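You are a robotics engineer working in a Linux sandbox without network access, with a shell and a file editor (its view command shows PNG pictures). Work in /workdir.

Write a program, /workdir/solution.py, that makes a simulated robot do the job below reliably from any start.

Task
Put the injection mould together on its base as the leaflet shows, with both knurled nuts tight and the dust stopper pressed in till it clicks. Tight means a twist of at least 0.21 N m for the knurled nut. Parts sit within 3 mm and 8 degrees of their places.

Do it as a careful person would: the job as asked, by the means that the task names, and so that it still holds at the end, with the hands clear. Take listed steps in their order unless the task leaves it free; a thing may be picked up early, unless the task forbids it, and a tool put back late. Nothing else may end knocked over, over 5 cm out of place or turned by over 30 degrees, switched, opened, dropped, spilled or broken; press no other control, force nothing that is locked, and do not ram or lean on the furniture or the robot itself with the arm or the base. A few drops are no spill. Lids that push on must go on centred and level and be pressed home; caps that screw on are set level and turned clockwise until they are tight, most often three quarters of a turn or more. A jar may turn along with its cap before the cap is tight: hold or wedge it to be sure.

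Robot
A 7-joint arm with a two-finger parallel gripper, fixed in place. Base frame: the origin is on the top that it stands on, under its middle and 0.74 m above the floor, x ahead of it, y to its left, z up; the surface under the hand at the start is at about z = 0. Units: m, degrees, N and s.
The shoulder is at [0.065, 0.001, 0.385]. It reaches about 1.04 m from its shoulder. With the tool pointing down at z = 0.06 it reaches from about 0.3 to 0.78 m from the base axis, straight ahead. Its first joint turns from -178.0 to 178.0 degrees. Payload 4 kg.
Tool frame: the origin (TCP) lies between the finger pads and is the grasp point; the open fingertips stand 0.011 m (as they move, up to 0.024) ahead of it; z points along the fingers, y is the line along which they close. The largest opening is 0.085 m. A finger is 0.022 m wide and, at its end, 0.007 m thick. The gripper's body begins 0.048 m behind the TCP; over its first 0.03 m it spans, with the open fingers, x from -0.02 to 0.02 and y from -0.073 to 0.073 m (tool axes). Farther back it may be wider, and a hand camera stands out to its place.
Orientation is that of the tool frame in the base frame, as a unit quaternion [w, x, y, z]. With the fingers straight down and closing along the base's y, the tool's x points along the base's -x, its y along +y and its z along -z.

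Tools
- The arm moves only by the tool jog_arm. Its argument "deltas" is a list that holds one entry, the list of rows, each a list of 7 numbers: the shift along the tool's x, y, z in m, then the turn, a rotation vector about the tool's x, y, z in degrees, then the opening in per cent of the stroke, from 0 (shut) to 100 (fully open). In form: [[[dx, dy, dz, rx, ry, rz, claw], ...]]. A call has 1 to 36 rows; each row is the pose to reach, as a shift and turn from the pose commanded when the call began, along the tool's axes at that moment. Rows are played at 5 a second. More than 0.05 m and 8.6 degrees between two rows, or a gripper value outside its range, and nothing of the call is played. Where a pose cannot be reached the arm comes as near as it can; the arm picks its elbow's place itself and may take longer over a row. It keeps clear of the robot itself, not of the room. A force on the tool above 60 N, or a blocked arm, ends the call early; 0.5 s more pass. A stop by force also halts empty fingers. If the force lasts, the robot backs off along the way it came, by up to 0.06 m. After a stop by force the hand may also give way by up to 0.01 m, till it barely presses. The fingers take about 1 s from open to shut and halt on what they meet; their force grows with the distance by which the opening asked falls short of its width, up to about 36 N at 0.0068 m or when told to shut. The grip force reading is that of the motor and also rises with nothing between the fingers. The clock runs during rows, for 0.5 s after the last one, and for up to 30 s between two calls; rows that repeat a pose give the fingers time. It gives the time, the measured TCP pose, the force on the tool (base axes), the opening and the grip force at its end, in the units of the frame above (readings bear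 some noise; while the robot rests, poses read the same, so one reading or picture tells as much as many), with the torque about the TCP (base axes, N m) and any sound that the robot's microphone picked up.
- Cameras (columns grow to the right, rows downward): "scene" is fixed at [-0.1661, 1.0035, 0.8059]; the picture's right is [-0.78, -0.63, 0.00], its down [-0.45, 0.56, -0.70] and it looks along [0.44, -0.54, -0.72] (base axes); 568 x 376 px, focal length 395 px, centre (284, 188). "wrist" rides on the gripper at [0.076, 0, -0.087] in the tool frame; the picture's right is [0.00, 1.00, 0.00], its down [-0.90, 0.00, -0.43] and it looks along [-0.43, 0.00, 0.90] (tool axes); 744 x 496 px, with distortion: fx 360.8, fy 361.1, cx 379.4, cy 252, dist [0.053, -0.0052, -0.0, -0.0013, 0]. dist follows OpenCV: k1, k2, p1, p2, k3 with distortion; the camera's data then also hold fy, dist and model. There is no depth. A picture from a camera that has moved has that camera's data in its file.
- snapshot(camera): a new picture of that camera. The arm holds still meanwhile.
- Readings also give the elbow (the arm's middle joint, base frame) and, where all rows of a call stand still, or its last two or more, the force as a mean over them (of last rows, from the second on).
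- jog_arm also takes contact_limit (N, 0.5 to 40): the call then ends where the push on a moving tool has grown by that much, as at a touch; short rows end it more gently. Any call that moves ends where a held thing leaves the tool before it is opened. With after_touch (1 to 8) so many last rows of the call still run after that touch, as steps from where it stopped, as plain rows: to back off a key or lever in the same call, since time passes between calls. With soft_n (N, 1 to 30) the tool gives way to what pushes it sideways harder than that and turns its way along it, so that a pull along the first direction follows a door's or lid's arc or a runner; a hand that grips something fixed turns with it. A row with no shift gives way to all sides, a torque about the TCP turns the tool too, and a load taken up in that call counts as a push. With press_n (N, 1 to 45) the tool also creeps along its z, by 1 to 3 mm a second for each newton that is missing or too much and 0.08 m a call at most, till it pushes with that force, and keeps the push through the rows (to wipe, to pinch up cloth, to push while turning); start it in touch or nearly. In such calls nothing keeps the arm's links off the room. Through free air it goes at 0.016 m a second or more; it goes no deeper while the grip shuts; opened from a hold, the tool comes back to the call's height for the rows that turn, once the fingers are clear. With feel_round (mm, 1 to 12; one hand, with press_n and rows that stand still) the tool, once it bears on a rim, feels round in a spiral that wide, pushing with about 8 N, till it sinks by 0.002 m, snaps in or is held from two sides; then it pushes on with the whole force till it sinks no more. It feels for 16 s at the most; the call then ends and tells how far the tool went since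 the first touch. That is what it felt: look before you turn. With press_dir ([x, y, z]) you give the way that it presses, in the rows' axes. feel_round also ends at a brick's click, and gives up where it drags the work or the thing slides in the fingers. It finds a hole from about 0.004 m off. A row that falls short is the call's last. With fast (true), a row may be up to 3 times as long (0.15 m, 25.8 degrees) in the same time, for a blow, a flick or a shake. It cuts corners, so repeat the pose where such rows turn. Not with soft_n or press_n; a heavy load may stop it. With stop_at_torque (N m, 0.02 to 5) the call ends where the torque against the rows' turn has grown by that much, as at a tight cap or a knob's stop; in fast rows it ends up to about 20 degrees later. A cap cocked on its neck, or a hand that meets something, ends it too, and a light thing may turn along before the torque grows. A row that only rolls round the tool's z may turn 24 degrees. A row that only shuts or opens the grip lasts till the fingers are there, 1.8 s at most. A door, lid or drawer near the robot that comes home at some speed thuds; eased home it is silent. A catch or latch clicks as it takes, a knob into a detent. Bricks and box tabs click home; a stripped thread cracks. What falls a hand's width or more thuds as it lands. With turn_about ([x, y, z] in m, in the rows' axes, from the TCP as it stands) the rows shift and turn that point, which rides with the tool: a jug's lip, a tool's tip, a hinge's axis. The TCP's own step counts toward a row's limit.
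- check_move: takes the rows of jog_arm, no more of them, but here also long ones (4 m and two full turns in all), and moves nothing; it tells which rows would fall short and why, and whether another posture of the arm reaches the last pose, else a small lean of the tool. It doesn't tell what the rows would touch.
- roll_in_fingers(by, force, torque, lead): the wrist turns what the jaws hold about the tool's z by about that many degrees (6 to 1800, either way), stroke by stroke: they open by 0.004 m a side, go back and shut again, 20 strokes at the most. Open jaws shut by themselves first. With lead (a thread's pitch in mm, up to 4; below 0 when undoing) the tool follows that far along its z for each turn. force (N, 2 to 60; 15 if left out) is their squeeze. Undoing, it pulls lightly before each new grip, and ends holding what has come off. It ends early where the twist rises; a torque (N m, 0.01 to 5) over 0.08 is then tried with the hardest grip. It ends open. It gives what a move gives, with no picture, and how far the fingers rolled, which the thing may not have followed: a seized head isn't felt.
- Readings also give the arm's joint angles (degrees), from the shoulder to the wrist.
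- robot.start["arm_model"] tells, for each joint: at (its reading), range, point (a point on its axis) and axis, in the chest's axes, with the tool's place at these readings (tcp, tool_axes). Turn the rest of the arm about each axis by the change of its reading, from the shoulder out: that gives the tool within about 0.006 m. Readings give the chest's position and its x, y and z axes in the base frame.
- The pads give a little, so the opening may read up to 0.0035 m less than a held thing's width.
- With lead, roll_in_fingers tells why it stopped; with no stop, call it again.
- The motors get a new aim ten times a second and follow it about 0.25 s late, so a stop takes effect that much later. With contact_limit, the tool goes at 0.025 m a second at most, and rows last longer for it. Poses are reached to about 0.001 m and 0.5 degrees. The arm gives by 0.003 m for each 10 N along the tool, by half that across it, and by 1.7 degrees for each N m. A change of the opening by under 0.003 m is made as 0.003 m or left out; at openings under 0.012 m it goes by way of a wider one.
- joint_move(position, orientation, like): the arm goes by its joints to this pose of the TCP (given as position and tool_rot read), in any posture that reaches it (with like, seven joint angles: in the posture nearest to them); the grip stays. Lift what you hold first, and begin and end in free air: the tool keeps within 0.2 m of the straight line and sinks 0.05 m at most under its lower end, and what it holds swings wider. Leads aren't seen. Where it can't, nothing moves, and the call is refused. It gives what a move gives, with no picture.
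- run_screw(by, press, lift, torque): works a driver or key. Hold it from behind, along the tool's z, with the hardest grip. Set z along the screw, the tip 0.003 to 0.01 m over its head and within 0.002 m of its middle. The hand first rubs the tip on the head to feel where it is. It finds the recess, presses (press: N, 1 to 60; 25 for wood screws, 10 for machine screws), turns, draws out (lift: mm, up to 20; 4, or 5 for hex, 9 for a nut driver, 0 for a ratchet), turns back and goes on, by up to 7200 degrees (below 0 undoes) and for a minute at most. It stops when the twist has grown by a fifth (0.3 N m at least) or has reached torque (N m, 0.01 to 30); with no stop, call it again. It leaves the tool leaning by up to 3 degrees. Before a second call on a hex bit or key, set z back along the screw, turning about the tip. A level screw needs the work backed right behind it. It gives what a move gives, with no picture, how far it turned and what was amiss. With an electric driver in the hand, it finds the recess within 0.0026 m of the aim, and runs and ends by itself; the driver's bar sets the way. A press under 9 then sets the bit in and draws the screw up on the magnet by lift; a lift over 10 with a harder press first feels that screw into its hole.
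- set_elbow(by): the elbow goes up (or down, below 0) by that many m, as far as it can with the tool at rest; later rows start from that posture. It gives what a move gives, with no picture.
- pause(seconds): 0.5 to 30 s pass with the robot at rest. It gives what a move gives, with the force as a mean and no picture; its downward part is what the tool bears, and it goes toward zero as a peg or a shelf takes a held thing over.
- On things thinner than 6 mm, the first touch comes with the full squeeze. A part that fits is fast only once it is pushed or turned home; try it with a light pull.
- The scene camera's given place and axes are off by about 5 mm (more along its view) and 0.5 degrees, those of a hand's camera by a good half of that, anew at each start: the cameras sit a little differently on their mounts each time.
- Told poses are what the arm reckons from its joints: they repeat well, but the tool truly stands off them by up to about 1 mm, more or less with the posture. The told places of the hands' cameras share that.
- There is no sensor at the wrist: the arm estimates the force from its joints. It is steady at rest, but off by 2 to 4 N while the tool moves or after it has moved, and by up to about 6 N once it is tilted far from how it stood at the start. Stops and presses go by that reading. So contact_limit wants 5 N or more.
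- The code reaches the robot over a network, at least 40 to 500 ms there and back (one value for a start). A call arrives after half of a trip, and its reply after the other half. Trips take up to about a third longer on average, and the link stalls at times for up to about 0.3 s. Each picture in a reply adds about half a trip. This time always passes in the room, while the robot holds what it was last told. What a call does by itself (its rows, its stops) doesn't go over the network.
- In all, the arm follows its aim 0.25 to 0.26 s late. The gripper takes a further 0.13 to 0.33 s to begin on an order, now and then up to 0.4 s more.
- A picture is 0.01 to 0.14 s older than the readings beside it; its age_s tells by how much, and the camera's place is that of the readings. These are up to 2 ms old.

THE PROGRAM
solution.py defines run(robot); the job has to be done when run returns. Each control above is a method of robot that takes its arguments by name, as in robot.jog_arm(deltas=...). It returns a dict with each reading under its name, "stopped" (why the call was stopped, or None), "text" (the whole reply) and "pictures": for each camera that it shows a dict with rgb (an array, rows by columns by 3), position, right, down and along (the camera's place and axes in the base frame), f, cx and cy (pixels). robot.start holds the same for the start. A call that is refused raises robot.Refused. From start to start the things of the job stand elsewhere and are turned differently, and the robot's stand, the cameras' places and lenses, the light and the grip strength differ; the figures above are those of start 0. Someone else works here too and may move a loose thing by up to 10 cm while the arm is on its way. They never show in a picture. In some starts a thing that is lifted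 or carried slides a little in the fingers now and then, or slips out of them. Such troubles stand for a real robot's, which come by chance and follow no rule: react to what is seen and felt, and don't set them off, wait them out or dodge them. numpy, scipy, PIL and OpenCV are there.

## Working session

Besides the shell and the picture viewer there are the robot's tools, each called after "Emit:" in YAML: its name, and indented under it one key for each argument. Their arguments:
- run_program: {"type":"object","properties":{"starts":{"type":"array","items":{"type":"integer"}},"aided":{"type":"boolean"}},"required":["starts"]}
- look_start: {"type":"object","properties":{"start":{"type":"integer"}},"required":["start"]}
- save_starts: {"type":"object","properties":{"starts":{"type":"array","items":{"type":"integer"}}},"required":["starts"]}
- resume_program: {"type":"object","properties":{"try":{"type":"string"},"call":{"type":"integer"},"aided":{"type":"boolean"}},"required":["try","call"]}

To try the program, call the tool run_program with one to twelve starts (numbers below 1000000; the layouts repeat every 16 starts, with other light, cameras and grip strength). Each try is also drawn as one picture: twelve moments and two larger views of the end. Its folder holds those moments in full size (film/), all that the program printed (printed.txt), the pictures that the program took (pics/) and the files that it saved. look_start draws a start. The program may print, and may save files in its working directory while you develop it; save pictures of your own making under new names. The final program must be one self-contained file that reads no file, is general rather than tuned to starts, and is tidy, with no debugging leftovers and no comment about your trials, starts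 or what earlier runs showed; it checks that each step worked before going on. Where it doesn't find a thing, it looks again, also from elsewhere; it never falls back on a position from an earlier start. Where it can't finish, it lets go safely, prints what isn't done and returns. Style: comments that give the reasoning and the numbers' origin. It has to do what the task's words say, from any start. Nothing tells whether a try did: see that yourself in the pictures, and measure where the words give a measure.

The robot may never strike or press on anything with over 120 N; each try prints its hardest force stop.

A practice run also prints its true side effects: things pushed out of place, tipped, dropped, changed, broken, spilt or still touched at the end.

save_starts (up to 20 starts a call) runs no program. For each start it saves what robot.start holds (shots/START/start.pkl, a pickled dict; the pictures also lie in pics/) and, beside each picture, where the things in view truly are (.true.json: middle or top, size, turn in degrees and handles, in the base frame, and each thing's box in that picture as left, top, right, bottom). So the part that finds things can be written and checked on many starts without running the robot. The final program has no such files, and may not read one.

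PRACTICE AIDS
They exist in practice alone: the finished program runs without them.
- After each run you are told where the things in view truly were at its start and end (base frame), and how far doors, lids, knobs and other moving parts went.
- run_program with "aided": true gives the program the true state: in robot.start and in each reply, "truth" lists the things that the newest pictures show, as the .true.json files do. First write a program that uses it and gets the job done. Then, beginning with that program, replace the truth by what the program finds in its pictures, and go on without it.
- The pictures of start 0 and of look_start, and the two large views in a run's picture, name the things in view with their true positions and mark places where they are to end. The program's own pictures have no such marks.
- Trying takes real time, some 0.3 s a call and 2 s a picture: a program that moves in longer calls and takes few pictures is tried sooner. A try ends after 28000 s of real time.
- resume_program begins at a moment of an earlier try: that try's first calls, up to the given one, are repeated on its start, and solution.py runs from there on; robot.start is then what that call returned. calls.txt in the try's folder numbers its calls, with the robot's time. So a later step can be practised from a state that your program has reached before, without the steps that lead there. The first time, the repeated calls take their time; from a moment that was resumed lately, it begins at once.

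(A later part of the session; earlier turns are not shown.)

```bash
cd /workdir && ls && ls src dev && wc -l src/*.py && cat dev/x4.py && cat dev/build.py dev/hooks.py dev/ed.py dev/s.py dev/d.sh
```

```text
data
dev
pics
runs
shots
solution.py
src
start0
dev:
b1.py
b2.py
build.py
cal0.pkl
cal9.pkl
crop.py
d.sh
e1.py
e2.py
e3.py
e4.py
e5.py
ed.py
eng.py
h1.py
h2.py
h3.py
hooks.py
keep.sh
l.sh
lib0.py
m1.py
m2.py
m3.py
m4.py
m5.py
m6.py
m7.py
m8.py
m9.py
mont.py
rect.py
s.py
src_old
v.py
w0.pkl
w1.pkl
w13.pkl
w15.pkl
w6.pkl
w7.pkl
w8.pkl
w9.pkl
x1.py
x2.py
x3.py
x4.py

src:
a_geom.py
b_shape.py
c_parts.py
d_hand.py
e_fit.py
f_find.py
g_arm.py
h_plan.py
i_bench.py
j_job.py
   58 src/a_geom.py
  136 src/b_shape.py
   65 src/c_parts.py
   28 src/d_hand.py
  220 src/e_fit.py
  173 src/f_find.py
  179 src/g_arm.py
  166 src/h_plan.py
  166 src/i_bench.py
  488 src/j_job.py
 1679 total

def run(robot):
    job=Job(robot); arm=job.arm; rng=np.random.default_rng(int(robot.start['position'][0]*1e4)%1000)
    
    arm.set_fingers(20); n=0
    y0=stance(arm.aim)[1]
    while n<45:
        lean=rng.choice([0,0,15,30,45,52]); r=rng.uniform(280,600)
        g=turn(z=y0+rng.uniform(-25,25))@shift(r,0,rng.uniform(310,330))@turn(z=rng.uniform(0,360))@turn(y=lean*rng.choice([1,-1]))@DOWN
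        low=shift(z=-270)@g
        if not(all(map(reachable,(g,low))) and job.room(g)>12 and norm(g[:2,3])<700): continue
        n+=1
        try: job.travel(g)
        except Trouble as t: log('TROUBLE',t)
        log('AT',lean,stance(g).round().astype(int),np.round(arm.reply['joint angles']).astype(int))
import os,glob,sys,re,pickle
src=''.join(open(f).read() for f in sorted(glob.glob('/workdir/src/[a-z]_*.py')))
if sys.argv[1:]==['final']:
    src=''.join(l for l in src.splitlines(True) if not l.rstrip().endswith('# DEV'))
else:
    st=None
    if sys.argv[1:]:
        st=open(f'/workdir/runs/{sys.argv[1]}/state{int(sys.argv[2]):02d}.pkl','rb').read(); t=pickle.loads(st)[5]
        print('time',t); print(''.join(l for l in open(f'/workdir/runs/{sys.argv[1]}/calls.txt') if any(abs(float(x)-t)<1.0 for x in re.findall(r'\d+\.\d+',l)[:1]))[:900])
    src+='\n'+open('/workdir/dev/hooks.py').read()+f'\nSTATE={st!r}\n'
    if os.environ.get('EXP'): src+=open(os.environ['EXP']).read()
    src+='''
_run=run
def run(robot):
    try: _run(robot)
    except BaseException: log(_tb.format_exc()); print(_tb.format_exc()[-400:])
'''
open('/workdir/solution.py','w').write(src)
import pickle, time as _time, traceback as _tb
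np.set_printoptions(precision=2,suppress=True,linewidth=220)
_LOG=open('log.txt','w'); _N=[0,0]
def log(*a): print(*a,file=_LOG,flush=True)
def DBG(*a): pass
def desc(t): return f"{t.kind:8s} {t.middle[0]:6.1f} {t.middle[1]:6.1f} {t.middle[2]:5.1f} yaw {yaw_of(t.pose):4.0f} tilt {t.lean:3.0f} m {t.merit:.2f}"
def log_things(T):
    for t in T: log('  thing',desc(t))
_STD=('time','position','tool_rot','ft_force','wrist_torque','width','grasp_force','joint angles','elbow','chest position','chest axes','mean force',"joints allow a turn about the tool's z of")
def log_reply(arm):
    r=arm.reply; extra=[l for l in r['text'].split('\n') if l.split(':')[0] not in _STD]
    log(f"      . t {r['time']:.1f} p {arm.pose[:3,3].round(1)} F {r['ft_force']} T {r.get('wrist_torque')} w {arm.width:.1f} g {r['grasp_force']} q {np.round(r['joint angles']).astype(int)}",'|'.join(extra))
def keep_picture(arm,data):
    _N[0]+=1; d=dict(data); d['rgb']=cv2.imencode('.png',np.asarray(data['rgb']))[1] if 0 else None
    pickle.dump((d,arm.pose,arm.width,arm.mount.error,arm.mount.table),open(f'p{_N[0]:03d}.pkl','wb')); log('      . picture',_N[0])
def show(p,things,others=()):
    _N[1]+=1
    pickle.dump((_N[0],[(t.kind,t.pose,t.shape.solids,t.shape.marks) for t in things],[(t.kind,t.pose) for t in others if t not in things],p.mount.error),open(f'v{_N[1]:03d}.pkl','wb')); log('      . view',_N[1])
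def save_state(job):
    b=job.bench; T=b.things
    pickle.dump(([(t.kind,t.pose,t.merit) for t in T],[T.index(t) for t in b.mould],{},job.arm.mount.error,job.arm.mount.table,job.arm.reply['time'],[(p.told,p.focal,p.centre,p.lens,p.tool,np.packbits(p.coloured('table')[::4,::4])) for p in b.pictures]),open(f'state{len(b.mould)-1:02d}.pkl','wb'))
def load_state(job,state=None):
    if state or STATE:
        b=job.bench
        L,m,r,job.arm.mount.error,job.arm.mount.table,_,*PP=pickle.loads(state or STATE)
        b.things=[Thing(k,p) for k,p,_ in L]
        for t,l in zip(b.things,L): t.merit=l[2]
        b.mould=[b.things[i] for i in m]
        for told,f,c,lens,tool,m in (PP[0] if PP else []):
            p=Picture(dict(rgb=np.zeros((496,744,3)),position=told[:3,3]/1000,right=told[:3,0],down=told[:3,1],along=told[:3,2],f=f[0],fy=f[1],cx=c[0],cy=c[1],dist=lens),job.arm.mount,tool)
            p.masks['table']=np.unpackbits(m)[:124*186].reshape(124,186).repeat(4,0).repeat(4,1)>0; b.pictures.append(p)
def SLIP(job,poses): return poses
def SEARCHED(job,seat,spot):
    b=job.bench; log('   search',seat.kind,spot.round(),'pictures to',_N[0],[(t['centre'],t['yaw'],t['tilt']) for t in _TRUTH if seat.kind in t['name'].split()[-2:] and ('plate' in t['name'])==(seat.kind in PLATES)])
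    pickle.dump(([(t.kind,t.pose,t.merit) for t in b.things],len(b.mould),[b.things.index(t) for t in b.mould],seat.kind,seat.pose,spot,_N[0],list(_TRUTH)),open(f'search{_N[0]:03d}.pkl','wb'))
_TRUTH=[]
def sub(f,a,b):
    p=f'/workdir/src/{f}.py'; s=open(p).read(); assert s.count(a)==1,(f,s.count(a),a[:60]); open(p,'w').write(s.replace(a,b))
import sys,re
# one line a step
for run in sys.argv[1:]:
    print('#',run); out=''
    for l in open(f'/workdir/runs/{run}/log.txt'):
        if l.startswith("Traceback"): break
        w=re.sub(r'[\[\]]',' ',l).split()
        if not w or w[0]=='.' or w[0] in('refit','thing','plan','mould'): continue
        f=lambda i,n=1:f'{float(w[i]):.{n}f}'
        if w[0]=='=====': print(out); out=w[1][:5]
        elif w[0]=='last': out+=f' L{w[4][1:]}'+(f'@{w[2]}' if float(w[2])<.4 else '')
        elif w[0]=='grasp': out+=f' w{w[1]}'+(f' t{w[3]}' if w[3]!='0' else '')
        elif w[0]=='held':
            if w[1]=='poor': out+=f' POOR{w[2][1:]}'
            else: out+=f' h{w[1][1:]}'+(f'({f(6)},{f(8)},{f(10,0)})' if max(abs(float(w[6])),abs(float(w[8])),abs(float(w[10]))/2)>1.2 else '')
        elif w[0]=='down': out+=f' D{f(3)}'
        elif w[0]=='felt': out+=f' F({f(1)},{f(2)},{f(3)})'+('' if 'sank' in l else ' '.join(w[4:9]))
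        elif w[0]=='seated': out+=f' S{w[1][1:]}/{w[2][1:]} z{f(5)}'
        elif w[0]=='rolled': out+=f' R{w[1]}'+(' '+' '.join(w[7:11]) if len(w)>6 else '')
        else: out+=' <'+' '.join(w)[:150]+'>'
    print(out)
#!/bin/bash
# d.sh run from-pattern nth lines : detailed log
grep -v '^      \. miss' /workdir/runs/$1/log.txt | awk -v p="$2" -v n=$3 '$0~p{c++} c>=n' | grep -v "${5:-refit}" | head -$4 | sed -E 's/ T \[[^]]*\]//; s/; the commanded.*//; s/stopped in row [0-9]+: the force on the tool changed.*/STOP/' | tr -s ' ' | uniq | cut -c1-150
```

Emit:
run_program:
  starts: [0]

```text
start 0: the program ran to its end; ended at 282 s after 100 calls; force stops 0; side effects: none; picture: runs/020_start0/film.png
truly, at the start (base frame, m): ejector plate middle [0.435, 0.539, 0.006], turned 32.0 degrees; retainer plate middle [0.129, 0.391, 0.005], turned 122.0 degrees; core plate middle [0.117, 0.577, 0.01], turned -98.0 degrees; cavity plate middle [0.259, 0.628, 0.009], turned 129.0 degrees; ejector pin middle [0.399, 0.372, 0.048], turned -107.0 degrees; ejector pin middle [0.387, 0.334, 0.048], turned -107.0 degrees; ejector pin middle [0.376, 0.296, 0.048], turned -107.0 degrees; ejector pin middle [0.364, 0.257, 0.048], turned -107.0 degrees; spacer block middle [0.237, 0.823, 0.026], turned -75.0 degrees; core insert middle [0.165, 0.28, 0.01], turned 136.0 degrees; spacer block middle [0.344, 0.835, 0.026], turned 131.0 degrees; return spring middle [0.409, 0.07, 0.015], turned 104.0 degrees; core insert middle [0.351, 0.077, 0.01], turned 54.0 degrees; sprue bush middle [0.387, 0.447, 0.017], turned 36.0 degrees; locating ring middle [0.001, 0.285, 0.006], turned -67.0 degrees; knurled nut middle [0.259, 0.252, 0.008], turned -126.0 degrees
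truly, at the end (base frame, m): ejector plate middle [0.435, 0.539, 0.006], turned 32.0 degrees; retainer plate middle [0.129, 0.391, 0.005], turned 122.0 degrees; core plate middle [0.117, 0.577, 0.01], turned -98.0 degrees; cavity plate middle [0.259, 0.628, 0.009], turned 129.0 degrees; ejector pin middle [0.399, 0.372, 0.048], turned -107.0 degrees; ejector pin middle [0.387, 0.334, 0.048], turned -107.0 degrees; ejector pin middle [0.376, 0.296, 0.048], turned -107.0 degrees; ejector pin middle [0.364, 0.257, 0.048], turned -107.0 degrees; spacer block middle [0.237, 0.823, 0.026], turned -75.0 degrees; core insert middle [0.165, 0.28, 0.01], turned 136.0 degrees; spacer block middle [0.344, 0.835, 0.026], turned 131.0 degrees; return spring middle [0.409, 0.07, 0.015], turned 104.0 degrees; core insert middle [0.351, 0.077, 0.01], turned 54.0 degrees; sprue bush middle [0.387, 0.447, 0.017], turned 36.0 degrees; locating ring middle [0.001, 0.285, 0.006], turned -67.0 degrees; knurled nut middle [0.259, 0.252, 0.008], turned -126.0 degrees
```

```bash
cd /workdir && grep -v '^      \.' runs/020_start0/log.txt | cut -c1-120; cat src/a_geom.py src/b_shape.py src/c_parts.py src/d_hand.py
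```

```text
AT 15 [481 118 610   4  -7  75 147] [ 98  33 -32  88   7  76 137]
AT 45 [582  90 542   4 -40  84 -59] [ 98  46  15  71 -49  92 -50]
AT 30 [490  94 580   4 -22  79 136] [ 78  34 -25  89 -11  77 129]
AT 45 [503  87 537   4 -35  82 -45] [ 97  37  17  90 -42  90 -35]
AT 0 [386 122 623   0   0  58  49] [ 80  28 -60 104  27  64  21]
AT 15 [403  89 624   4 -13  65 117] [ 66  21 -31 101  -4  65 110]
AT 0 [476 115 626   0   0  65  15] [ 95  30 -31  87  17  67   0]
AT 15 [320  69 624   4 -15  58 -77] [ 63   9  -6 116 -16  59 -73]
AT 30 [ 644  102  584   -4   19  102 -139] [ 104   53    7   47   14  104 -140]
AT 30 [420  66 594   4 -27  70 -54] [ 52  24 -19 102 -21  69 -57]
AT 0 [620 120 624   0   0  81 -81] [111  50 -25  50  19  83 -91]
AT 15 [466 109 627   4  -6  77 153] [ 85  31 -38  89  10  79 140]
AT 15 [589 118 622  -4   8  88  36] [112  43 -14  61  17  90  26]
AT 0 [483 104 620   0   0  65 -30] [ 97  29 -10  87   6  64 -34]
AT 52 [484 132 508  -4  32  89  33] [110  42 -35  95  43 102  14]
AT 0 [ 410   83  631    0    0   61 -102] [  76   19   -9  100    3   61 -105]
AT 0 [335  90 621   0   0  55 -73] [ 75  12 -18 114   4  56 -78]
AT 52 [ 509  136  520   -4   57   65 -120] [ 112   46  -42   88   78   89 -130]
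AT 0 [307 108 626   0   0  56  22] [ 60  13 -56 117  13  57   8]
AT 15 [569  82 611   4 -14  74  98] [ 70  42 -23  68   0  73  91]
AT 0 [ 482   83  638    0    0   67 -134] [  98   28   24   86  -12   68 -124]
AT 15 [430 104 622  -4  15  56 102] [ 80  26 -34  97  33  63  84]
AT 0 [539 118 634   0   0  72  49] [103  38 -29  72  19  74  35]
AT 0 [583  82 620   0   0  75 148] [ 75  42 -13  63   9  76 143]
AT 0 [ 512   79  633    0    0   69 -111] [  92   32   22   80  -12   70 -101]
AT 15 [ 573  130  615   -4   12   80 -120] [ 113   45  -37   65   36   88 -139]
AT 0 [499  98 629   0   0  67  88] [ 82  32 -26  82  14  68  76]
AT 30 [582  83 583   4 -29  76 -73] [ 87  43   7  68 -34  80 -66]
AT 30 [ 652  115  591   -4   25   97 -120] [ 109   55  -18   43   38  103 -129]
AT 0 [593  94 621   0   0  77 127] [ 87  44 -16  60  11  78 120]
AT 15 [426  97 626  -4  15  57 101] [ 80  23 -23  98  27  61  87]
AT 15 [379 118 613  -4  10  66  45] [ 79  25 -54 106  29  74  21]
AT 15 [ 355  123  610   -4   12   62 -126] [  75   28  -67  111   37   75 -157]
AT 0 [310  79 628   0   0  56  69] [ 34  12 -52 116  11  57  57]
AT 45 [677 101 535   4 -41  97 -68] [ 96  62 -19  39 -26  97 -70]
AT 0 [361 100 622   0   0  57 -67] [ 76  16 -30 109   9  58 -77]
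AT 0 [577  95 620   0   0  74 148] [ 94  41  -2  65   2  74 147]
AT 0 [301 115 626   0   0  56  34] [ 56  17 -70 117  18  58  13]
AT 45 [290  64 545   4 -72  38 122] [ 38  16 -30 128 -67  34 119]
AT 0 [407 110 626   0   0  60 -77] [ 82  23 -39 100  16  62 -94]
AT 0 [483  87 626   0   0  65  36] [ 76  29 -17  86   9  66  28]
AT 0 [556 123 637   0   0  74  72] [106  41 -34  68  22  77  57]
   untangle [109.5, 59.5, -59.2, 62.0, 51.8, 111.5, 25.6] None [640.26 139.22 501.43  -4.    29.18 110.2   37.  ]
TROUBLE the arm did not get there
AT 52 [640 139 501  -4  29 110  37] [110  57 -46  68  49 113   9]
AT 0 [339 118 628   0   0  57  51] [ 66  24 -70 111  26  63  23]
AT 0 [333 104 630   0   0  57   2] [ 61  16 -52 112  14  59 -14]
import contextlib
import dataclasses
import functools
import itertools

import cv2
import numpy as np
from scipy.spatial.transform import Rotation

# ---------------------------------------------------------------------------------------------
# Frames. Lengths are in mm and angles in degrees; a pose is a 4 x 4 matrix.
# ---------------------------------------------------------------------------------------------
UP = np.array([0.0, 0.0, 1.0])


def frame(place=(0, 0, 0), axes=None):
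    pose = np.eye(4)
    pose[:3, 3] = place
    if axes is not None:
        pose[:3, :3] = axes
    return pose


def shift(x=0.0, y=0.0, z=0.0):
    return frame((x, y, z))


def turn(x=0.0, y=0.0, z=0.0):
    """The turn by the rotation vector (x, y, z)."""
    return frame(axes=cv2.Rodrigues(np.radians([x, y, z], dtype=float))[0])


def turn_of(pose):
    return Rotation.from_matrix(pose[:3, :3]).as_rotvec(degrees=True)


def inv(pose):
    return frame(-pose[:3, :3].T @ pose[:3, 3], pose[:3, :3].T)


def apply(pose, points):
    return np.asarray(points, float) @ pose[:3, :3].T + pose[:3, 3]


def norm(vectors):
    return np.linalg.norm(vectors, axis=-1)


def yaw_of(pose):
    return np.degrees(np.arctan2(pose[1, 0], pose[0, 0]))


def angle(a, b):
    return np.degrees(np.arctan2(norm(np.cross(a, b)), np.dot(a, b)))


def wrap(degrees, period=360.0):
    return (degrees + period / 2) % period - period / 2


# ---------------------------------------------------------------------------------------------
# Shapes: boxes and cylinders that stand along their own z, with the edges that a camera sees.
# ---------------------------------------------------------------------------------------------
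def box(length, width, z0, z1, x=0.0, y=0.0):
    return (x, y, (z0 + z1) / 2, length / 2, width / 2, (z1 - z0) / 2, 0)


def rod(diameter, z0, z1, x=0.0, y=0.0):
    return (x, y, (z0 + z1) / 2, diameter / 2, diameter / 2, (z1 - z0) / 2, 1)


def line(a, b, step, weight=1.0):
    """Edge samples, one a row: place (3), direction (3), weight."""
    a, b = np.array(a, float), np.array(b, float)
    count = max(2, round(norm(b - a) / step))
    share = (np.arange(count)[:, None] + 0.5) / count
    return np.c_[a + share * (b - a), np.tile((b - a) / norm(b - a), (count, 1)), [weight] * count]


def circle(diameter, z, x=0.0, y=0.0, weight=1.0):
    phase = np.linspace(0, 2 * np.pi, int(np.clip(1.6 * diameter, 12, 48)), endpoint=False)
    c, s, level = np.cos(phase), np.sin(phase), np.zeros_like(phase)
    return np.c_[x + c * diameter / 2, y + s * diameter / 2, level + z, -s, c, level, level + weight]


def oblong(length, width, z, x=0.0, y=0.0, weight=1.0):
    corners = [(x + i * length / 2, y + j * width / 2, z) for i, j in ((1, 1), (-1, 1), (-1, -1), (1, -1))]
    step = np.clip((length + width) / 40, 2, 5)
    return np.vstack([line(corners[k - 1], corners[k], step, weight) for k in range(4)])


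class Shape:
    """Solids (for hiding and for clearance) and marks, the rims of holes and pockets."""
    FAINT = 0.3  # weight of side and foot edges: the metal sides mirror the table

    def __init__(self, solids, marks=()):
        self.solids, self.marks = np.array(solids, float), marks
        self.cages = []
        for x, y, z, a, b, h, is_rod in solids:
            edges = [circle(2 * a, level, x, y, weight) if is_rod else oblong(2 * a, 2 * b, level, x, y, weight)
                     for level, weight in ((z + h, 1.0), (z - h, self.FAINT))]
            if not is_rod:
                edges += [line((x + i, y + j, z - h), (x + i, y + j, z + h), 5, self.FAINT)
                          for i in (a, -a) for j in (b, -b)]
            self.cages.append(np.vstack(edges))
        self.edges = np.vstack([*self.cages, *marks])
        # Clearance is told from points on the shapes, so long cylinders get hoops between their ends.
        hoops = [circle(2 * a, level, x, y)[::1 if a > 28 else 3] for x, y, z, a, _, h, is_rod in solids if is_rod
                 for level in np.arange(z - h, z + h - 2, 20 if a > 28 else 8)[1:]]
        self.points = np.vstack([*self.cages, *hoops])[:, :3]
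        self.low = (self.solids[:, :3] - self.solids[:, 3:6]).min(0)
        self.high = (self.solids[:, :3] + self.solids[:, 3:6]).max(0)
        self.middle = (self.low + self.high) / 2
        self.radius = norm(self.high - self.middle)

    def outline(self, eye):
        """The edge samples that can be seen from eye, with the flanks of the cylinders."""
        edges = [self.edges]
        for x, y, z, r, _, h, _ in self.solids[self.solids[:, 6] > 0]:
            distance = np.hypot(eye[0] - x, eye[1] - y)
            if distance > 1.5 * r:
                for side in (1, -1):
                    phase = np.arctan2(eye[1] - y, eye[0] - x) + side * np.arccos(r / distance)
                    u, v = x + r * np.cos(phase), y + r * np.sin(phase)
                    edges.append(line((u, v, z - h), (u, v, z + h), np.clip(h / 5, 1.5, 3), 0.6))
        edges = np.vstack(edges)
        return edges[~self.hides(edges[:, :3], eye, -0.15)]

    def hides(self, points, eye, grow=0.0):
        """Which of the points lie behind or in a solid, seen from eye."""
        start = points[:, None] - self.solids[:, :3]
        way = (eye - points)[:, None] + 1e-9
        half = self.solids[:, 3:6] + grow
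        one, two = (-half - start) / way, (half - start) / way
        enter, leave = np.minimum(one, two).max(2), np.maximum(one, two).min(2)
        square = (way[..., :2] ** 2).sum(2)
        nearest = -(start[..., :2] * way[..., :2]).sum(2) / square
        chord = nearest ** 2 - ((start[..., :2] ** 2).sum(2) - half[:, 0] ** 2) / square
        root, is_rod = np.sqrt(np.maximum(chord, 0)), self.solids[:, 6] > 0
        enter = np.where(is_rod, np.maximum(enter, nearest - root), enter)
        leave = np.where(is_rod, np.minimum(leave, nearest - root + 2 * root), leave)
        return (np.maximum(enter, 0) < np.minimum(leave, 1)).any(1)

    def distance(self, points):
        """How far each point is from the nearest solid; below zero inside."""
        off = np.abs(points[:, None] - self.solids[:, :3])
        out = off - self.solids[:, 3:6]
        is_rod = self.solids[:, 6] > 0
        out[:, is_rod, 0] = norm(off[:, is_rod, :2]) - self.solids[is_rod, 3]
        out[:, is_rod, 1] = -1e3
        return (norm(np.maximum(out, 0)) + np.minimum(out.max(2), 0)).min(1)


class Thing:
    def __init__(self, kind, pose, shape=None):
        self.kind, self.pose, self.shape = kind, pose, shape or SHAPES[kind]
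        self.merit = 0.0

    @property
    def middle(self):
        return apply(self.pose, self.shape.middle)

    @property
    def lean(self):
        return angle(self.pose[:3, 2], UP)

    @property
    def lowest(self):
        return apply(self.pose, self.shape.points)[:, 2].min()


def gap(one, others, most=20.0):
    """The least distance from a thing to the others, up to most; below zero where they overlap."""
    for other in others:
        if norm(one.middle - other.middle) < one.shape.radius + other.shape.radius + most:
            for body, probe in ((one, other), (other, one)):
                points = apply(inv(body.pose) @ probe.pose, probe.shape.points)
                rim = max(most, 0)
                points = points[((points > body.shape.low - rim) & (points < body.shape.high + rim)).all(1)]
                if len(points):
                    most = min(most, body.shape.distance(points).min())
                if most < -5:
                    return most
    return most


def joined(things):
    """Things that are square with the first of them, as one."""
    solids, marks = [], []
    for thing in things:
        place = (inv(things[0].pose) @ thing.pose)[:3, 3]
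        solids += [solid + np.r_[place, np.zeros(4)] for solid in thing.shape.solids]
        marks += [mark + np.r_[place, np.zeros(4)] for mark in thing.shape.marks]
    return Thing(things[0].kind, things[0].pose, Shape(solids, marks))


# ---------------------------------------------------------------------------------------------
# The parts, as measured with the hand's camera. Each stands on z = 0, long side along x.
# ---------------------------------------------------------------------------------------------
POSTS, GUIDES, POCKETS = (-70, 70), (-44, 44), (-20, 20)
PINS = [(x, y) for x in POCKETS for y in (-11, 11)]
RACK_HOLES = (-110, -70, -30, 10)

SHAPES = {
    "base": Shape([box(205.4, 89.8, 0, 18.7)]  # up to the chamfer; the top is at 20
                  + [rod(12, 20, 107, x) for x in POSTS] + [rod(6, 107, 121, x) for x in POSTS]
                  + [rod(8, 20, 68, x) for x in GUIDES]
                  + [rod(10, 20, 24, x, y) for x in (-93, 93) for y in (-36, 36)]),
    "rack": Shape([box(260, 44, 0, 24)],
                  [circle(12.8, 24, x) for x in (*RACK_HOLES, 60)] + [circle(7.9, 24, 112)]),
    "spacer": Shape([box(26, 56, 0, 52)], [circle(12.8, 52)]),
    "ejector": Shape([box(110, 56, 0, 12)],
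                     [circle(8.8, 12, x) for x in GUIDES] + [circle(12.6, 12, x, y) for x, y in PINS]),
    "pin": Shape([rod(12, 0, 5), rod(6, 5, 73), rod(4.2, 73, 76)]),
    "retainer": Shape([box(110, 56, 0, 10)],
                      [circle(8.8, 10, x) for x in GUIDES] + [circle(7.1, 10, x, y) for x, y in PINS]),
    "spring": Shape([rod(16, 0, 29.2)], [circle(8.8, 29.2)]),
    "core": Shape([box(166, 56, 0, 20)],
                  [circle(12.6, 20, x) for x in POSTS] + [oblong(26.8, 40.8, 20, x) for x in POCKETS]),
    "insert": Shape([box(26, 40, 0, 11), box(20.6, 35, 11, 20)], [circle(7.2, 20, 0, y) for y in (-11, 11)]),
    "cavity": Shape([box(166, 56, 0, 18)], [circle(12.6, 18, x) for x in (0, *POSTS)]),
    "nut": Shape([rod(29.7, 0, 16)], [circle(8.5, 16)]),
    "bush": Shape([rod(12, 0, 18), rod(26, 18, 34)], [circle(7.6, 34)]),
    "ring": Shape([rod(52, 0, 12)], [circle(26.9, 12)]),
    "stopper": Shape([rod(7, 0, 8), rod(19.7, 8, 20)]),
    "leaflet": Shape([box(420, 297, -12, 0)]),
    "prop": Shape([box(440, 330, 0, 5, y=100)]),  # the leaflet's prop and the strip behind it
    # The robot's own foot, column, plate, pole and first link.
    "stand": Shape([rod(240, 0, 15), rod(210, 15, 73), box(210, 346, 73, 103, 16, 43),
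                    rod(60, 103, 900, -55, 168), rod(110, 103, 450, 60, 0)]),
}


def resting(kind, tip_x=0.0, tip_y=0.0):
    """The pose of a part that is tipped so and rests on the table with its middle over the origin."""
    shape, tipped = SHAPES[kind], turn(tip_x, tip_y)
    x, y, _ = apply(tipped, shape.middle)
    return shift(-x, -y, -apply(tipped, shape.points)[:, 2].min()) @ tipped


# How each kind can come to rest. A headed part also lies on its head's rim and its other end.
RESTS = {kind: [resting(kind, *tip) for tip in tips] for kind, tips in {
    "base": [()], "rack": [()], "ejector": [()], "retainer": [()], "core": [()], "cavity": [()],
    "ring": [()], "leaflet": [(59, 0)],
    "spacer": [(), (90, 0), (0, 90)],
    "insert": [(), (90, 0), (0, 90), (180, 0)],
    "pin": [(), (0, 93)],
    "spring": [(), (0, 90)],
    "nut": [(), (0, 90)],
    "bush": [(), (0, 69), (0, 90), (0, 180)],
    "stopper": [(), (0, 20), (0, 52), (0, 90), (0, 180)],
}.items()}
ROUND = ("pin", "spring", "nut", "bush", "ring", "stopper")
PLATES = ("ejector", "retainer", "core", "cavity")
COUNTS = {**dict.fromkeys(RESTS, 1), "spacer": 2, "pin": 4, "spring": 2, "insert": 2, "nut": 2}


def lacking(kind, things):
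    return sum(thing.kind == kind for thing in things) < COUNTS[kind]


# ---------------------------------------------------------------------------------------------
# The hand, in the tool frame, as measured in side views.
# ---------------------------------------------------------------------------------------------
def fingertip(opening):
    """How far the fingertips stand ahead of the TCP: they swing on links 57 mm long."""
    return np.sqrt(57.15 ** 2 - (opening / 2 - 5.2) ** 2) - 32.3


WRIST = [rod(78, -330, -103),
         box(24, 36, -122, -85, x=-43),    # fitting opposite the camera
         box(42, 38, -115, -82, x=82),     # camera, with 4 mm to spare
         box(32, 12, -126, -103, x=54),    # its bracket
         box(46, 94, -172, -140, x=58)]    # housing on the wrist


@functools.lru_cache(None)
def hand_shape(opening, with_wrist=False):
    tip, inner = fingertip(opening), opening / 2
    solids = [box(39, 60, -103, -48), box(39, 146, -95, -62)]
    for side in (1, -1):
        solids += [box(22, 7.5, tip - 7, tip, y=side * (inner + 3.75)),
                   box(22, 13, tip - 40, tip - 7, y=side * (inner + 6.5)),
                   box(30, 32, tip - 56, tip - 39, y=side * (inner + 15.5)),
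                   box(39, 10 + 0.55 * inner, -64, tip - 50, y=side * (9 + 0.725 * inner)),
                   box(24, 34, -64, tip - 50, y=side * (inner + 29))]
    return Shape(solids + WRIST * with_wrist)
```

```bash
cd /workdir && cat src/e_fit.py src/f_find.py
```

```text
# ---------------------------------------------------------------------------------------------
# Pictures, and fitting the shapes' edges to them.
# ---------------------------------------------------------------------------------------------
# Hues against the table's, as tests on (red over green, blue over green).
COLOURS = {
    "table": lambda r, b: (abs(r) < 0.06) & (abs(b) < 0.07),
    "grey": lambda r, b: (b > 0.07) & (b < 0.4) & (r > -0.22) & (r < 0.05),
    "wood": lambda r, b: (r > 0.09) & (r < 0.45) & (b > -0.42) & (b < -0.08),
    "yellow": lambda r, b: (b < -0.36) & (r > -0.15) & (r < 0.55),
    "red": lambda r, b: r > 0.55,
    "blue": lambda r, b: (r < -0.3) & (b > 0.4),
}


class Mount:
    """What is learnt about a camera: where it truly sits, from where it is told to sit, and the
    hue that the table has in its pictures (the logarithms of red and of blue over green)."""

    def __init__(self):
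        self.error = np.eye(4)
        self.table = np.array([0.06, -0.17])  # beige

    def learn_table(self, pictures):
        hues = np.vstack([picture.hue[::4, ::4].reshape(-1, 2) for picture in pictures])
        for spread in (0.12, 0.07, 0.05):
            alike = (np.abs(hues - self.table) < spread).all(1)
            if alike.any():
                self.table = np.median(hues[alike], 0)


def sharpened(rgb):
    """Cameras blur by 0.7 to 1.3 pixels. All are brought near the sharpest, so that one set of
    thresholds does. The blur shows in how much 2 pixels more of it flatten the strongest edges."""
    steep, flat = (cv2.dilate(np.hypot(cv2.Sobel(grey, -1, 1, 0), cv2.Sobel(grey, -1, 0, 1)), None)
                   for grey in (rgb.mean(2), cv2.GaussianBlur(rgb.mean(2), (0, 0), 2)))
    ratio = np.median((steep / (flat + 1e-3))[flat >= np.percentile(flat, 97)])
    excess = np.clip(4 / max(ratio ** 2 - 1, 1) - 0.75 ** 2, 0, 1.2)
    return np.maximum(rgb + 1.4 * float(excess) * (rgb - cv2.GaussianBlur(rgb, (0, 0), 1.2)), 0)


class Picture:
    def __init__(self, data, mount=None, tool=None, opening=85.0):
        plain = np.asarray(data["rgb"], np.float32)
        self.rgb = sharpened(plain)
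        axes = Rotation.from_matrix(np.c_[data["right"], data["down"], data["along"]]).as_matrix()
        self.told = frame(1000 * np.array(data["position"]), axes)
        self.mount = mount or Mount()
        self.focal = np.array([data["f"], data.get("fy", data["f"])])
        self.centre = np.array([data["cx"], data["cy"]])
        self.lens = np.array(data.get("dist", np.zeros(5)), float)
        self.size = np.array(self.rgb.shape[1::-1])
        self.tool, self.hand = tool, hand_shape(round(opening))
        logs = np.log(cv2.GaussianBlur(plain, (0, 0), 0.9) + 8)
        self.hue, self.masks, self.guesses = logs[..., ::2] - logs[..., 1:2], {}, {}

    @property
    def pose(self):
        return self.told @ self.mount.error

    @property
    def eye(self):
        return self.pose[:3, 3]

    def project(self, points):
        local = apply(inv(self.pose), points)
        # Points behind the camera or far to its side are sent well out of the picture.
        x, y = np.moveaxis(np.clip(local[..., :2] / np.maximum(local[..., 2:], 1e-3), -1.6, 1.6), -1, 0)
        k1, k2, p1, p2, k3 = self.lens
        r = x * x + y * y
        gain = 1 + r * (k1 + r * (k2 + r * k3))
        return self.centre + self.focal * np.stack([x * gain + 2 * p1 * x * y + p2 * (r + 2 * x * x),
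                                                    y * gain + 2 * p2 * x * y + p1 * (r + 2 * y * y)], -1)

    def rays(self, pixels):
        flat = (np.array(pixels, float).reshape(-1, 1, 2) - self.centre) / self.focal
        flat = cv2.undistortPoints(flat, np.eye(3), self.lens).reshape(-1, 2)
        return np.c_[flat, np.ones(len(flat))] @ self.pose[:3, :3].T

    def on_level(self, pixels, z=0.0):
        rays = self.rays(pixels)
        return self.eye + rays * (z - self.eye[2]) / np.minimum(rays[:, 2:], -1e-3)

    def sample(self, pixels, image=None):
        pixels = np.asarray(pixels, np.float32)
        return cv2.remap(self.rgb if image is None else image, pixels[..., 0], pixels[..., 1],
                         cv2.INTER_LINEAR, borderMode=cv2.BORDER_REPLICATE)

    def sees(self, points, others=()):
        """Which points are in the picture and hidden neither by the hand nor by other things."""
        pixels = self.project(points)
        seen = ((pixels > 4) & (pixels < self.size - 5)).all(1)
        if self.tool is not None:
            into = inv(self.tool)
            seen &= ~self.hand.hides(apply(into, points), apply(into, self.eye), 1.0)
        for other in others:
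            into = inv(other.pose)
            seen &= ~other.shape.hides(apply(into, points), apply(into, self.eye), -0.1)
        return seen

    def coloured(self, colour):
        if colour not in self.masks:
            self.masks[colour] = COLOURS[colour](*np.moveaxis(self.hue - self.mount.table, 2, 0))
        return self.masks[colour]

    def shows_table(self, points):
        if not self.sees(points).all():
            return False
        columns, rows = np.round(self.project(points)).astype(int).T
        return self.coloured("table")[rows, columns].all()

    def shadow(self, shape, pose, grow=0):
        """The mask of the pixels that a shape covers, grown by so many pixels."""
        mask = np.zeros(self.rgb.shape[:2], np.uint8)
        for cage in shape.cages:
            points = apply(pose, cage[:, :3])
            points = points[apply(inv(self.pose), points)[:, 2] > 5]
            if len(points):
                hull = cv2.convexHull(np.round(self.project(points)).astype(np.int32))
                cv2.fillConvexPoly(mask, hull, 1)
        return cv2.dilate(mask, np.ones((2 * grow + 1,) * 2, np.uint8)) > 0

    def grain(self):
        """The edges' directions as doubled angles, so that either sign of a step counts alike."""
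        smooth = cv2.GaussianBlur(self.rgb, (0, 0), 0.7)
        u, v = (cv2.Sobel(smooth, -1, *order) / 8 for order in ((1, 0), (0, 1)))
        power = (u * u + v * v).sum(2) + (0.02 * (norm(smooth) + 60)) ** 2
        return (u * u - v * v).sum(2) / power, 2 * (u * v).sum(2) / power

    def find_edges(self, thing, reach, others):
        """Looks across each edge of the thing, reach pixels either way, for a step in colour.

        Returns the edge points, the pixels per mm that they move across the edge, how many
        pixels off the step lies, how clear it is (0 to 1) and the points' own weights.
        """
        edges = thing.shape.outline(apply(inv(thing.pose), self.eye))
        points = apply(thing.pose, edges[:, :3])
        seen = self.sees(points, others)
        edges, points = edges[seen], points[seen]
        if not len(points):
            return points, points, np.zeros(0), np.zeros(0), np.zeros(0)
        pixels = self.project(points)
        slope = np.stack([self.project(points + 0.1 * axis) - pixels for axis in np.eye(3)], 2) / 0.1
        along = np.einsum("nij,nj->ni", slope, edges[:, 3:6] @ thing.pose[:3, :3].T)
        along /= norm(along)[:, None] + 1e-9
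        across = along[:, ::-1] * (1, -1)
        steps = np.arange(-reach - 1.5, reach + 1.6, 0.5)
        track = pixels[:, None] + steps[:, None] * across[:, None]
        colour = sum(self.sample(track + k * along[:, None]) for k in (-1, 0, 1)) / 3
        change = norm(colour[:, 4:] - colour[:, :-4] + colour[:, 3:-1] - colour[:, 1:-3])
        steps = steps[2:-2]
        # Steps count by their share of the brightness there, so dark parts do as well as bright.
        contrast = change / (norm(colour[:, 2:-2]) + 60)
        peak = (change[:, 1:-1] >= change[:, :-2]) & (change[:, 1:-1] >= change[:, 2:])
        clear = (contrast ** 2 / (contrast ** 2 + 0.12 ** 2))[:, 1:-1] * peak
        merit = clear * contrast[:, 1:-1] ** 0.3 * np.exp(-0.7 * (steps[1:-1] / reach) ** 2)
        best, rows = merit.argmax(1), np.arange(len(points))
        before, at, after = (change[rows, best + k] for k in range(3))
        between = np.clip((after - before) / (4 * at - 2 * before - 2 * after + 1e-6), -0.5, 0.5)
        return (points, np.einsum("ni,nij->nj", across, slope), steps[best + 1] + 0.5 * between,
                clear[rows, best], edges[:, 6])


def near_line_of_sight(thing, others, eye):
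    """Those of the other things that may stand between the eye and the thing."""
    way = eye - thing.middle
    found = []
    for other in others:
        off = other.middle - thing.middle
        miss = norm(off - way * np.clip(off @ way / (way @ way), 0, 1))
        if other is not thing and miss < other.shape.radius + thing.shape.radius:
            found.append(other)
    return found


def fit(things, pictures, play, others=(), reaches=(5, 4, 3, 2, 2, 1.5), axes=None, mount=None):
    """Moves the things till their edges lie on those in the pictures (robust Gauss-Newton).

    play: how far each may be off, as standard deviations along and about x, y, z of the base
    frame or of the given axes. With mount, the camera's seat on the hand is fitted as well.
    Returns, for each thing, the share of its visible edges that were found.
    """
    axes = np.eye(3) if axes is None else axes
    spread = np.tile(play, len(things)).astype(float)
    if mount:
        spread = np.r_[spread, 5, 5, 5, 0.6, 0.6, 0.6]  # twice the error that the task states
    moved = np.zeros(len(spread))
    for reach in reaches:
        rows, offs, weights, owners, nominal = [], [], [], [], []
        for picture, (k, thing) in itertools.product(pictures, enumerate(things)):
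            hiding = near_line_of_sight(thing, {*others, *things}, picture.eye)
            points, slope, off, clear, weight = picture.find_edges(thing, reach, hiding)
            row = np.zeros((len(points), len(spread)))
            spin = np.radians(np.cross(points - thing.middle, slope))
            row[:, 6 * k:6 * k + 6] = np.c_[slope @ axes, spin @ axes]
            if mount:
                camera = picture.pose[:3, :3]
                spin = np.radians(np.cross(points - picture.eye, slope))
                row[:, -6:] = -np.c_[slope @ camera, spin @ camera]
            rows.append(row)
            offs.append(off)
            weights.append(clear * weight)
            nominal.append(weight)
            owners.append(np.full(len(points), k))
        rows, offs, weights, owners, nominal = map(np.concatenate, (rows, offs, weights, owners, nominal))
        step = np.zeros(len(spread))
        for scale in np.array([1.0, 0.6, 0.4, 0.3, 0.3]) * reach:
            weight = weights / (1 + ((offs - rows @ step) / scale) ** 2) ** 2
            step = np.linalg.solve(rows.T @ (rows * weight[:, None]) + np.diag(spread ** -2),
                                   rows.T @ (weight * offs) - moved * spread ** -2)
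        moved += step
        for k, thing in enumerate(things):
            slide, spin = axes @ step[6 * k:6 * k + 3], axes @ step[6 * k + 3:6 * k + 6]
            thing.pose = shift(*(thing.middle + slide)) @ turn(*spin) @ shift(*-thing.middle) @ thing.pose
        if mount:
            mount.error = mount.error @ shift(*step[-6:-3]) @ turn(*step[-3:])
    found = weights * np.exp(-((offs - rows @ step) / 1.0) ** 2)
    return [found[owners == k].sum() / (nominal[owners == k].sum() + 3) for k in range(len(things))]


# ---------------------------------------------------------------------------------------------
# Finding things: a patch of colour tells where to look, the edges tell what lies there and how.
# ---------------------------------------------------------------------------------------------
KINDS = {"blue": ["cavity"], "red": ["ejector", "stopper"], "yellow": ["insert", "ring", "spring"],
         "wood": ["rack"], "grey": ["base", "core", "retainer", "spacer", "nut", "bush", "pin"]}
COLOUR_OF = {kind: colour for colour, kinds in KINDS.items() for kind in kinds}
# How far a guess may be off, along and about x, y and z, in mm and degrees.
ON_TABLE, FALLEN, IN_HOLE = (8, 8, 0.3, 0.3, 0.3, 8), (5, 5, 0.5, 3, 3, 8), (0.6, 0.6, 2, 0.7, 0.7, 0.7)


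def match(kind, rest, picture, patch):
    """Slides the outline of a thing over a patch, turned every way; returns the two best guesses."""
    shape = SHAPES[kind]
    rows, columns = np.nonzero(patch)
    centre = np.array([columns.mean(), rows.mean()])
    level = apply(rest, shape.solids[shape.solids[:, 3:6].prod(1).argmax(), :3])[2]
    spot = picture.on_level(centre, level)[0] * (1, 1, 0)
    radius = shape.radius * picture.focal[0] / norm(spot - picture.eye)
    # Scaled down so that a turn of half a step moves the outline by less than two pixels.
    scale = min(1.0, 26 / radius)
    half = int(1.6 * radius * scale) + 3
    slide = int(scale * (max(np.ptp(rows), np.ptp(columns)) / 3 + 0.4 * radius)) + 2
    size = 2 * (half + slide) + 1
    windows = []
    for field, gain in zip((*picture.grain, patch.astype(np.float32)), (scale ** -0.5, scale ** -0.5, 0.4)):
        field = cv2.getRectSubPix(field, (round(size / scale),) * 2, tuple(centre))
        field = cv2.GaussianBlur(cv2.resize(field, (size, size), interpolation=cv2.INTER_AREA), (0, 0), 0.8)
        windows.append(np.lib.stride_tricks.sliding_window_view(gain * field, (2 * slide + 1,) * 2))
    upright = abs(rest[2, 2]) > 0.99
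    sweep = 1 if kind in ROUND and upright else 360 if kind in (*ROUND, "rack") or not upright else 180
    guesses = []
    for yaw in range(0, sweep, 12 if radius < 20 else 6):
        pose = shift(*spot) @ turn(z=yaw) @ rest
        edges = shape.outline(apply(inv(pose), picture.eye))
        pixels = picture.project(apply(pose, edges[:, :3]))
        along = picture.project(apply(pose, edges[:, :3] + 0.1 * edges[:, 3:6])) - pixels
        u, v = (along / (norm(along)[:, None] + 1e-9)).T
        inside = (pixels + pixels[::-1] + pixels.mean(0)) / 3
        score = 0
        for window, points, weight in zip(windows, (pixels, pixels, inside), (v * v - u * u, -2 * u * v, 1)):
            cells = np.clip(np.round((points - centre) * scale).astype(int) + half, 0, 2 * half)
            weight = (weight * edges[:, 6] / edges[:, 6].sum()).astype(np.float32)
            score = score + np.tensordot(weight, window[cells[:, 1], cells[:, 0]], 1)
        _, score, _, cell = cv2.minMaxLoc(score)
        guesses.append((score, yaw, centre + (np.array(cell) - slide) / scale))
    best = []
    for score, yaw, pixel in sorted(guesses, key=lambda guess: -guess[0]):
        if len(best) < 2 and all(abs(wrap(yaw - other[1], sweep)) > 20 for other in best):
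            best.append((score, yaw, picture.on_level(pixel, level)[0] * (1, 1, 0)))
    return [(score, Thing(kind, shift(*place) @ turn(z=yaw) @ rest)) for score, yaw, place in best]


def find_leaflet(scene):
    """The leaflet is the largest patch of fine dark print on white in the scene camera's picture."""
    light = scene.rgb.mean(2)
    paper = cv2.morphologyEx(light, cv2.MORPH_CLOSE, np.ones((5, 5), np.uint8))
    ink = (light < 0.8 * paper) & (paper > 0.8 * np.median(light)) & (norm(scene.hue) < 0.3)
    for patch in split(cv2.GaussianBlur(ink.astype(np.float32), (0, 0), 6) > 0.1, 2000):
        for _, leaflet in match("leaflet", RESTS["leaflet"][0], scene, patch):
            if fit([leaflet], [scene], (30, 30, 0.3, 0.3, 0.3, 8), reaches=(8, 6, 4, 3, 2, 2))[0] > 0.45:
                return leaflet
    return None


def split(mask, least):
    """The connected patches of at least so many pixels, largest first."""
    _, labels, sizes, _ = cv2.connectedComponentsWithStats(mask.astype(np.uint8), connectivity=4)
    sizes = sizes[1:, cv2.CC_STAT_AREA]
    return [labels == k + 1 for k in np.argsort(-sizes) if sizes[k] >= least]


def unexplained(picture, things):
    """The mask of the open table top, and for each colour what no known thing accounts for."""
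    table = np.zeros(picture.rgb.shape[:2], np.uint8)
    pieces = split(picture.coloured("table"), table.size / 50)
    if pieces:
        cv2.fillConvexPoly(table, cv2.convexHull(cv2.findNonZero(np.any(pieces, 0).astype(np.uint8))), 1)
    table = table > 0
    hand = picture.shadow(picture.hand, picture.tool, 5) | picture.shadow(SHAPES["stand"], np.eye(4), 2)
    masks = {colour: picture.coloured(colour) & ~hand for colour in KINDS}
    for thing in things:
        if thing.kind in ("leaflet", "prop"):
            table &= ~picture.shadow(thing.shape, thing.pose, 5)
        elif thing.kind in COLOUR_OF:
            free = ~picture.shadow(thing.shape, thing.pose, 2)
            # Holes look grey, and the rim of a coloured part looks like wood.
            for colour in ("grey", "wood", COLOUR_OF[thing.kind]):
                masks[colour] &= free
    return table | hand, {colour: cv2.morphologyEx((mask & table).astype(np.uint8), cv2.MORPH_OPEN, np.ones((3, 3))) > 0
                          for colour, mask in masks.items()}


def view_of(thing, picture, things):
    """The share of the thing's outline that the picture can show."""
    points = apply(thing.pose, thing.shape.points[::3])
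    return picture.sees(points, near_line_of_sight(thing, things, picture.eye)).mean()


def has_colour(thing, picture, things):
    """The share of the thing's colour in what the picture shows of its upper side."""
    shape, random = thing.shape, np.random.default_rng(0)
    points = random.uniform(shape.low, shape.high, (400, 3))
    points = apply(thing.pose, points[shape.distance(points) < -0.8])
    points[:, 2] = 0.25 * points[:, 2] + 0.75 * points[:, 2].max()
    points = points[picture.sees(points, near_line_of_sight(thing, things, picture.eye))]
    columns, rows = np.round(picture.project(points)).astype(int).T
    return picture.coloured(COLOUR_OF[thing.kind])[rows, columns].sum() / (len(points) + 1)


def judge(thing, pictures, things, play, reaches=(3, 2, 1.5)):
    """Fits a thing to the nearest pictures that show its place, and gives it a merit from 0 to 1:
    the share of its edges that are found, if it has the right colour."""
    share = 0.3 if thing.kind == "pin" or thing.lowest > 5 else 0.6
    witnesses = [picture for picture in pictures if view_of(thing, picture, things) > share]
    witnesses = sorted(witnesses, key=lambda picture: norm(picture.eye - thing.middle))[:4]
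    thing.merit = fit([thing], witnesses, play, things, reaches)[0] if witnesses else 0.0
    if witnesses and thing.kind != "pin":  # a polished pin has the colour of what is round it
        thing.merit *= min(1, 2 * np.mean([has_colour(thing, picture, things) for picture in witnesses]))
    return thing.merit


def identify(patch, colour, picture, pictures, things):
    """The best guess of each kind at what a patch shows, judged by all pictures of its place."""
    rows, columns = np.nonzero(patch)
    spot = picture.on_level((columns.mean(), rows.mean()))[0] * (1, 1, 0)
    found = []
    for fallen in (False, True):
        guesses = []
        for kind in KINDS[colour]:
            for rest in RESTS[kind][1:] * lacking(kind, things) if fallen else RESTS[kind][:1]:
                # Only the top of a metal part may show its colour, and patches may run together.
                if 0.12 < patch.sum() / (picture.shadow(SHAPES[kind], shift(*spot) @ rest).sum() + 1) < 2.5:
                    guesses += match(kind, rest, picture, patch)
        for _, thing in sorted(guesses, key=lambda guess: -guess[0])[:5]:
            if view_of(thing, picture, things) > 0.5:
                play = FALLEN if fallen else ON_TABLE
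                fit([thing], [picture], play, things, (4, 3, 2))
                judge(thing, pictures, things, play)
                explains = (picture.shadow(thing.shape, thing.pose, 2) & patch).sum() / patch.sum()
                thing.merit *= min(1, 1.3 * explains) * (0.9 if fallen else 1)
                DBG(thing, explains)  # DEV
                found.append(thing)
    best = {thing.kind: thing for thing in sorted(found, key=lambda thing: thing.merit)}
    return sorted(best.values(), key=lambda thing: -thing.merit)


def scan(picture, pictures, things, least, colours=tuple(KINDS)):
    """Adds what is new in the picture to the list of things, if its merit is at least so high."""

    def believed(thing):
        # A piece of a large part can look like a fallen small one, so those are believed last.
        if thing.merit < least or (thing.lean > 5 and least > 0.45):
            return False
        # A small part may lie in a hole of a part of another colour.
        rivals = [other for other in things if COLOUR_OF.get(other.kind, colour) == colour]
        return (lacking(thing.kind, things) or (thing.merit > 0.6 and thing.lean < 5)) and gap(thing, rivals) > -4

    table, masks = unexplained(picture, things)
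    for colour in colours:
        mask = masks[colour]
        while patches := split(mask, 20):
            patch = patches[0]
            key = cv2.boundingRect(patch.astype(np.uint8))
            around = (cv2.dilate(patch.astype(np.uint8), np.ones((7, 7))) > 0) & ~patch
            # A sliver of the floor, the wall or the leaflet has the table on one side only.
            if key not in picture.guesses and table[around].mean() > 0.72:
                picture.guesses[key] = identify(patch, colour, picture, pictures, things)
            thing = next(filter(believed, picture.guesses.get(key, ())), None)
            if thing:
                things.append(thing)
            mask &= ~(picture.shadow(thing.shape, thing.pose, 2) if thing else patch)
```

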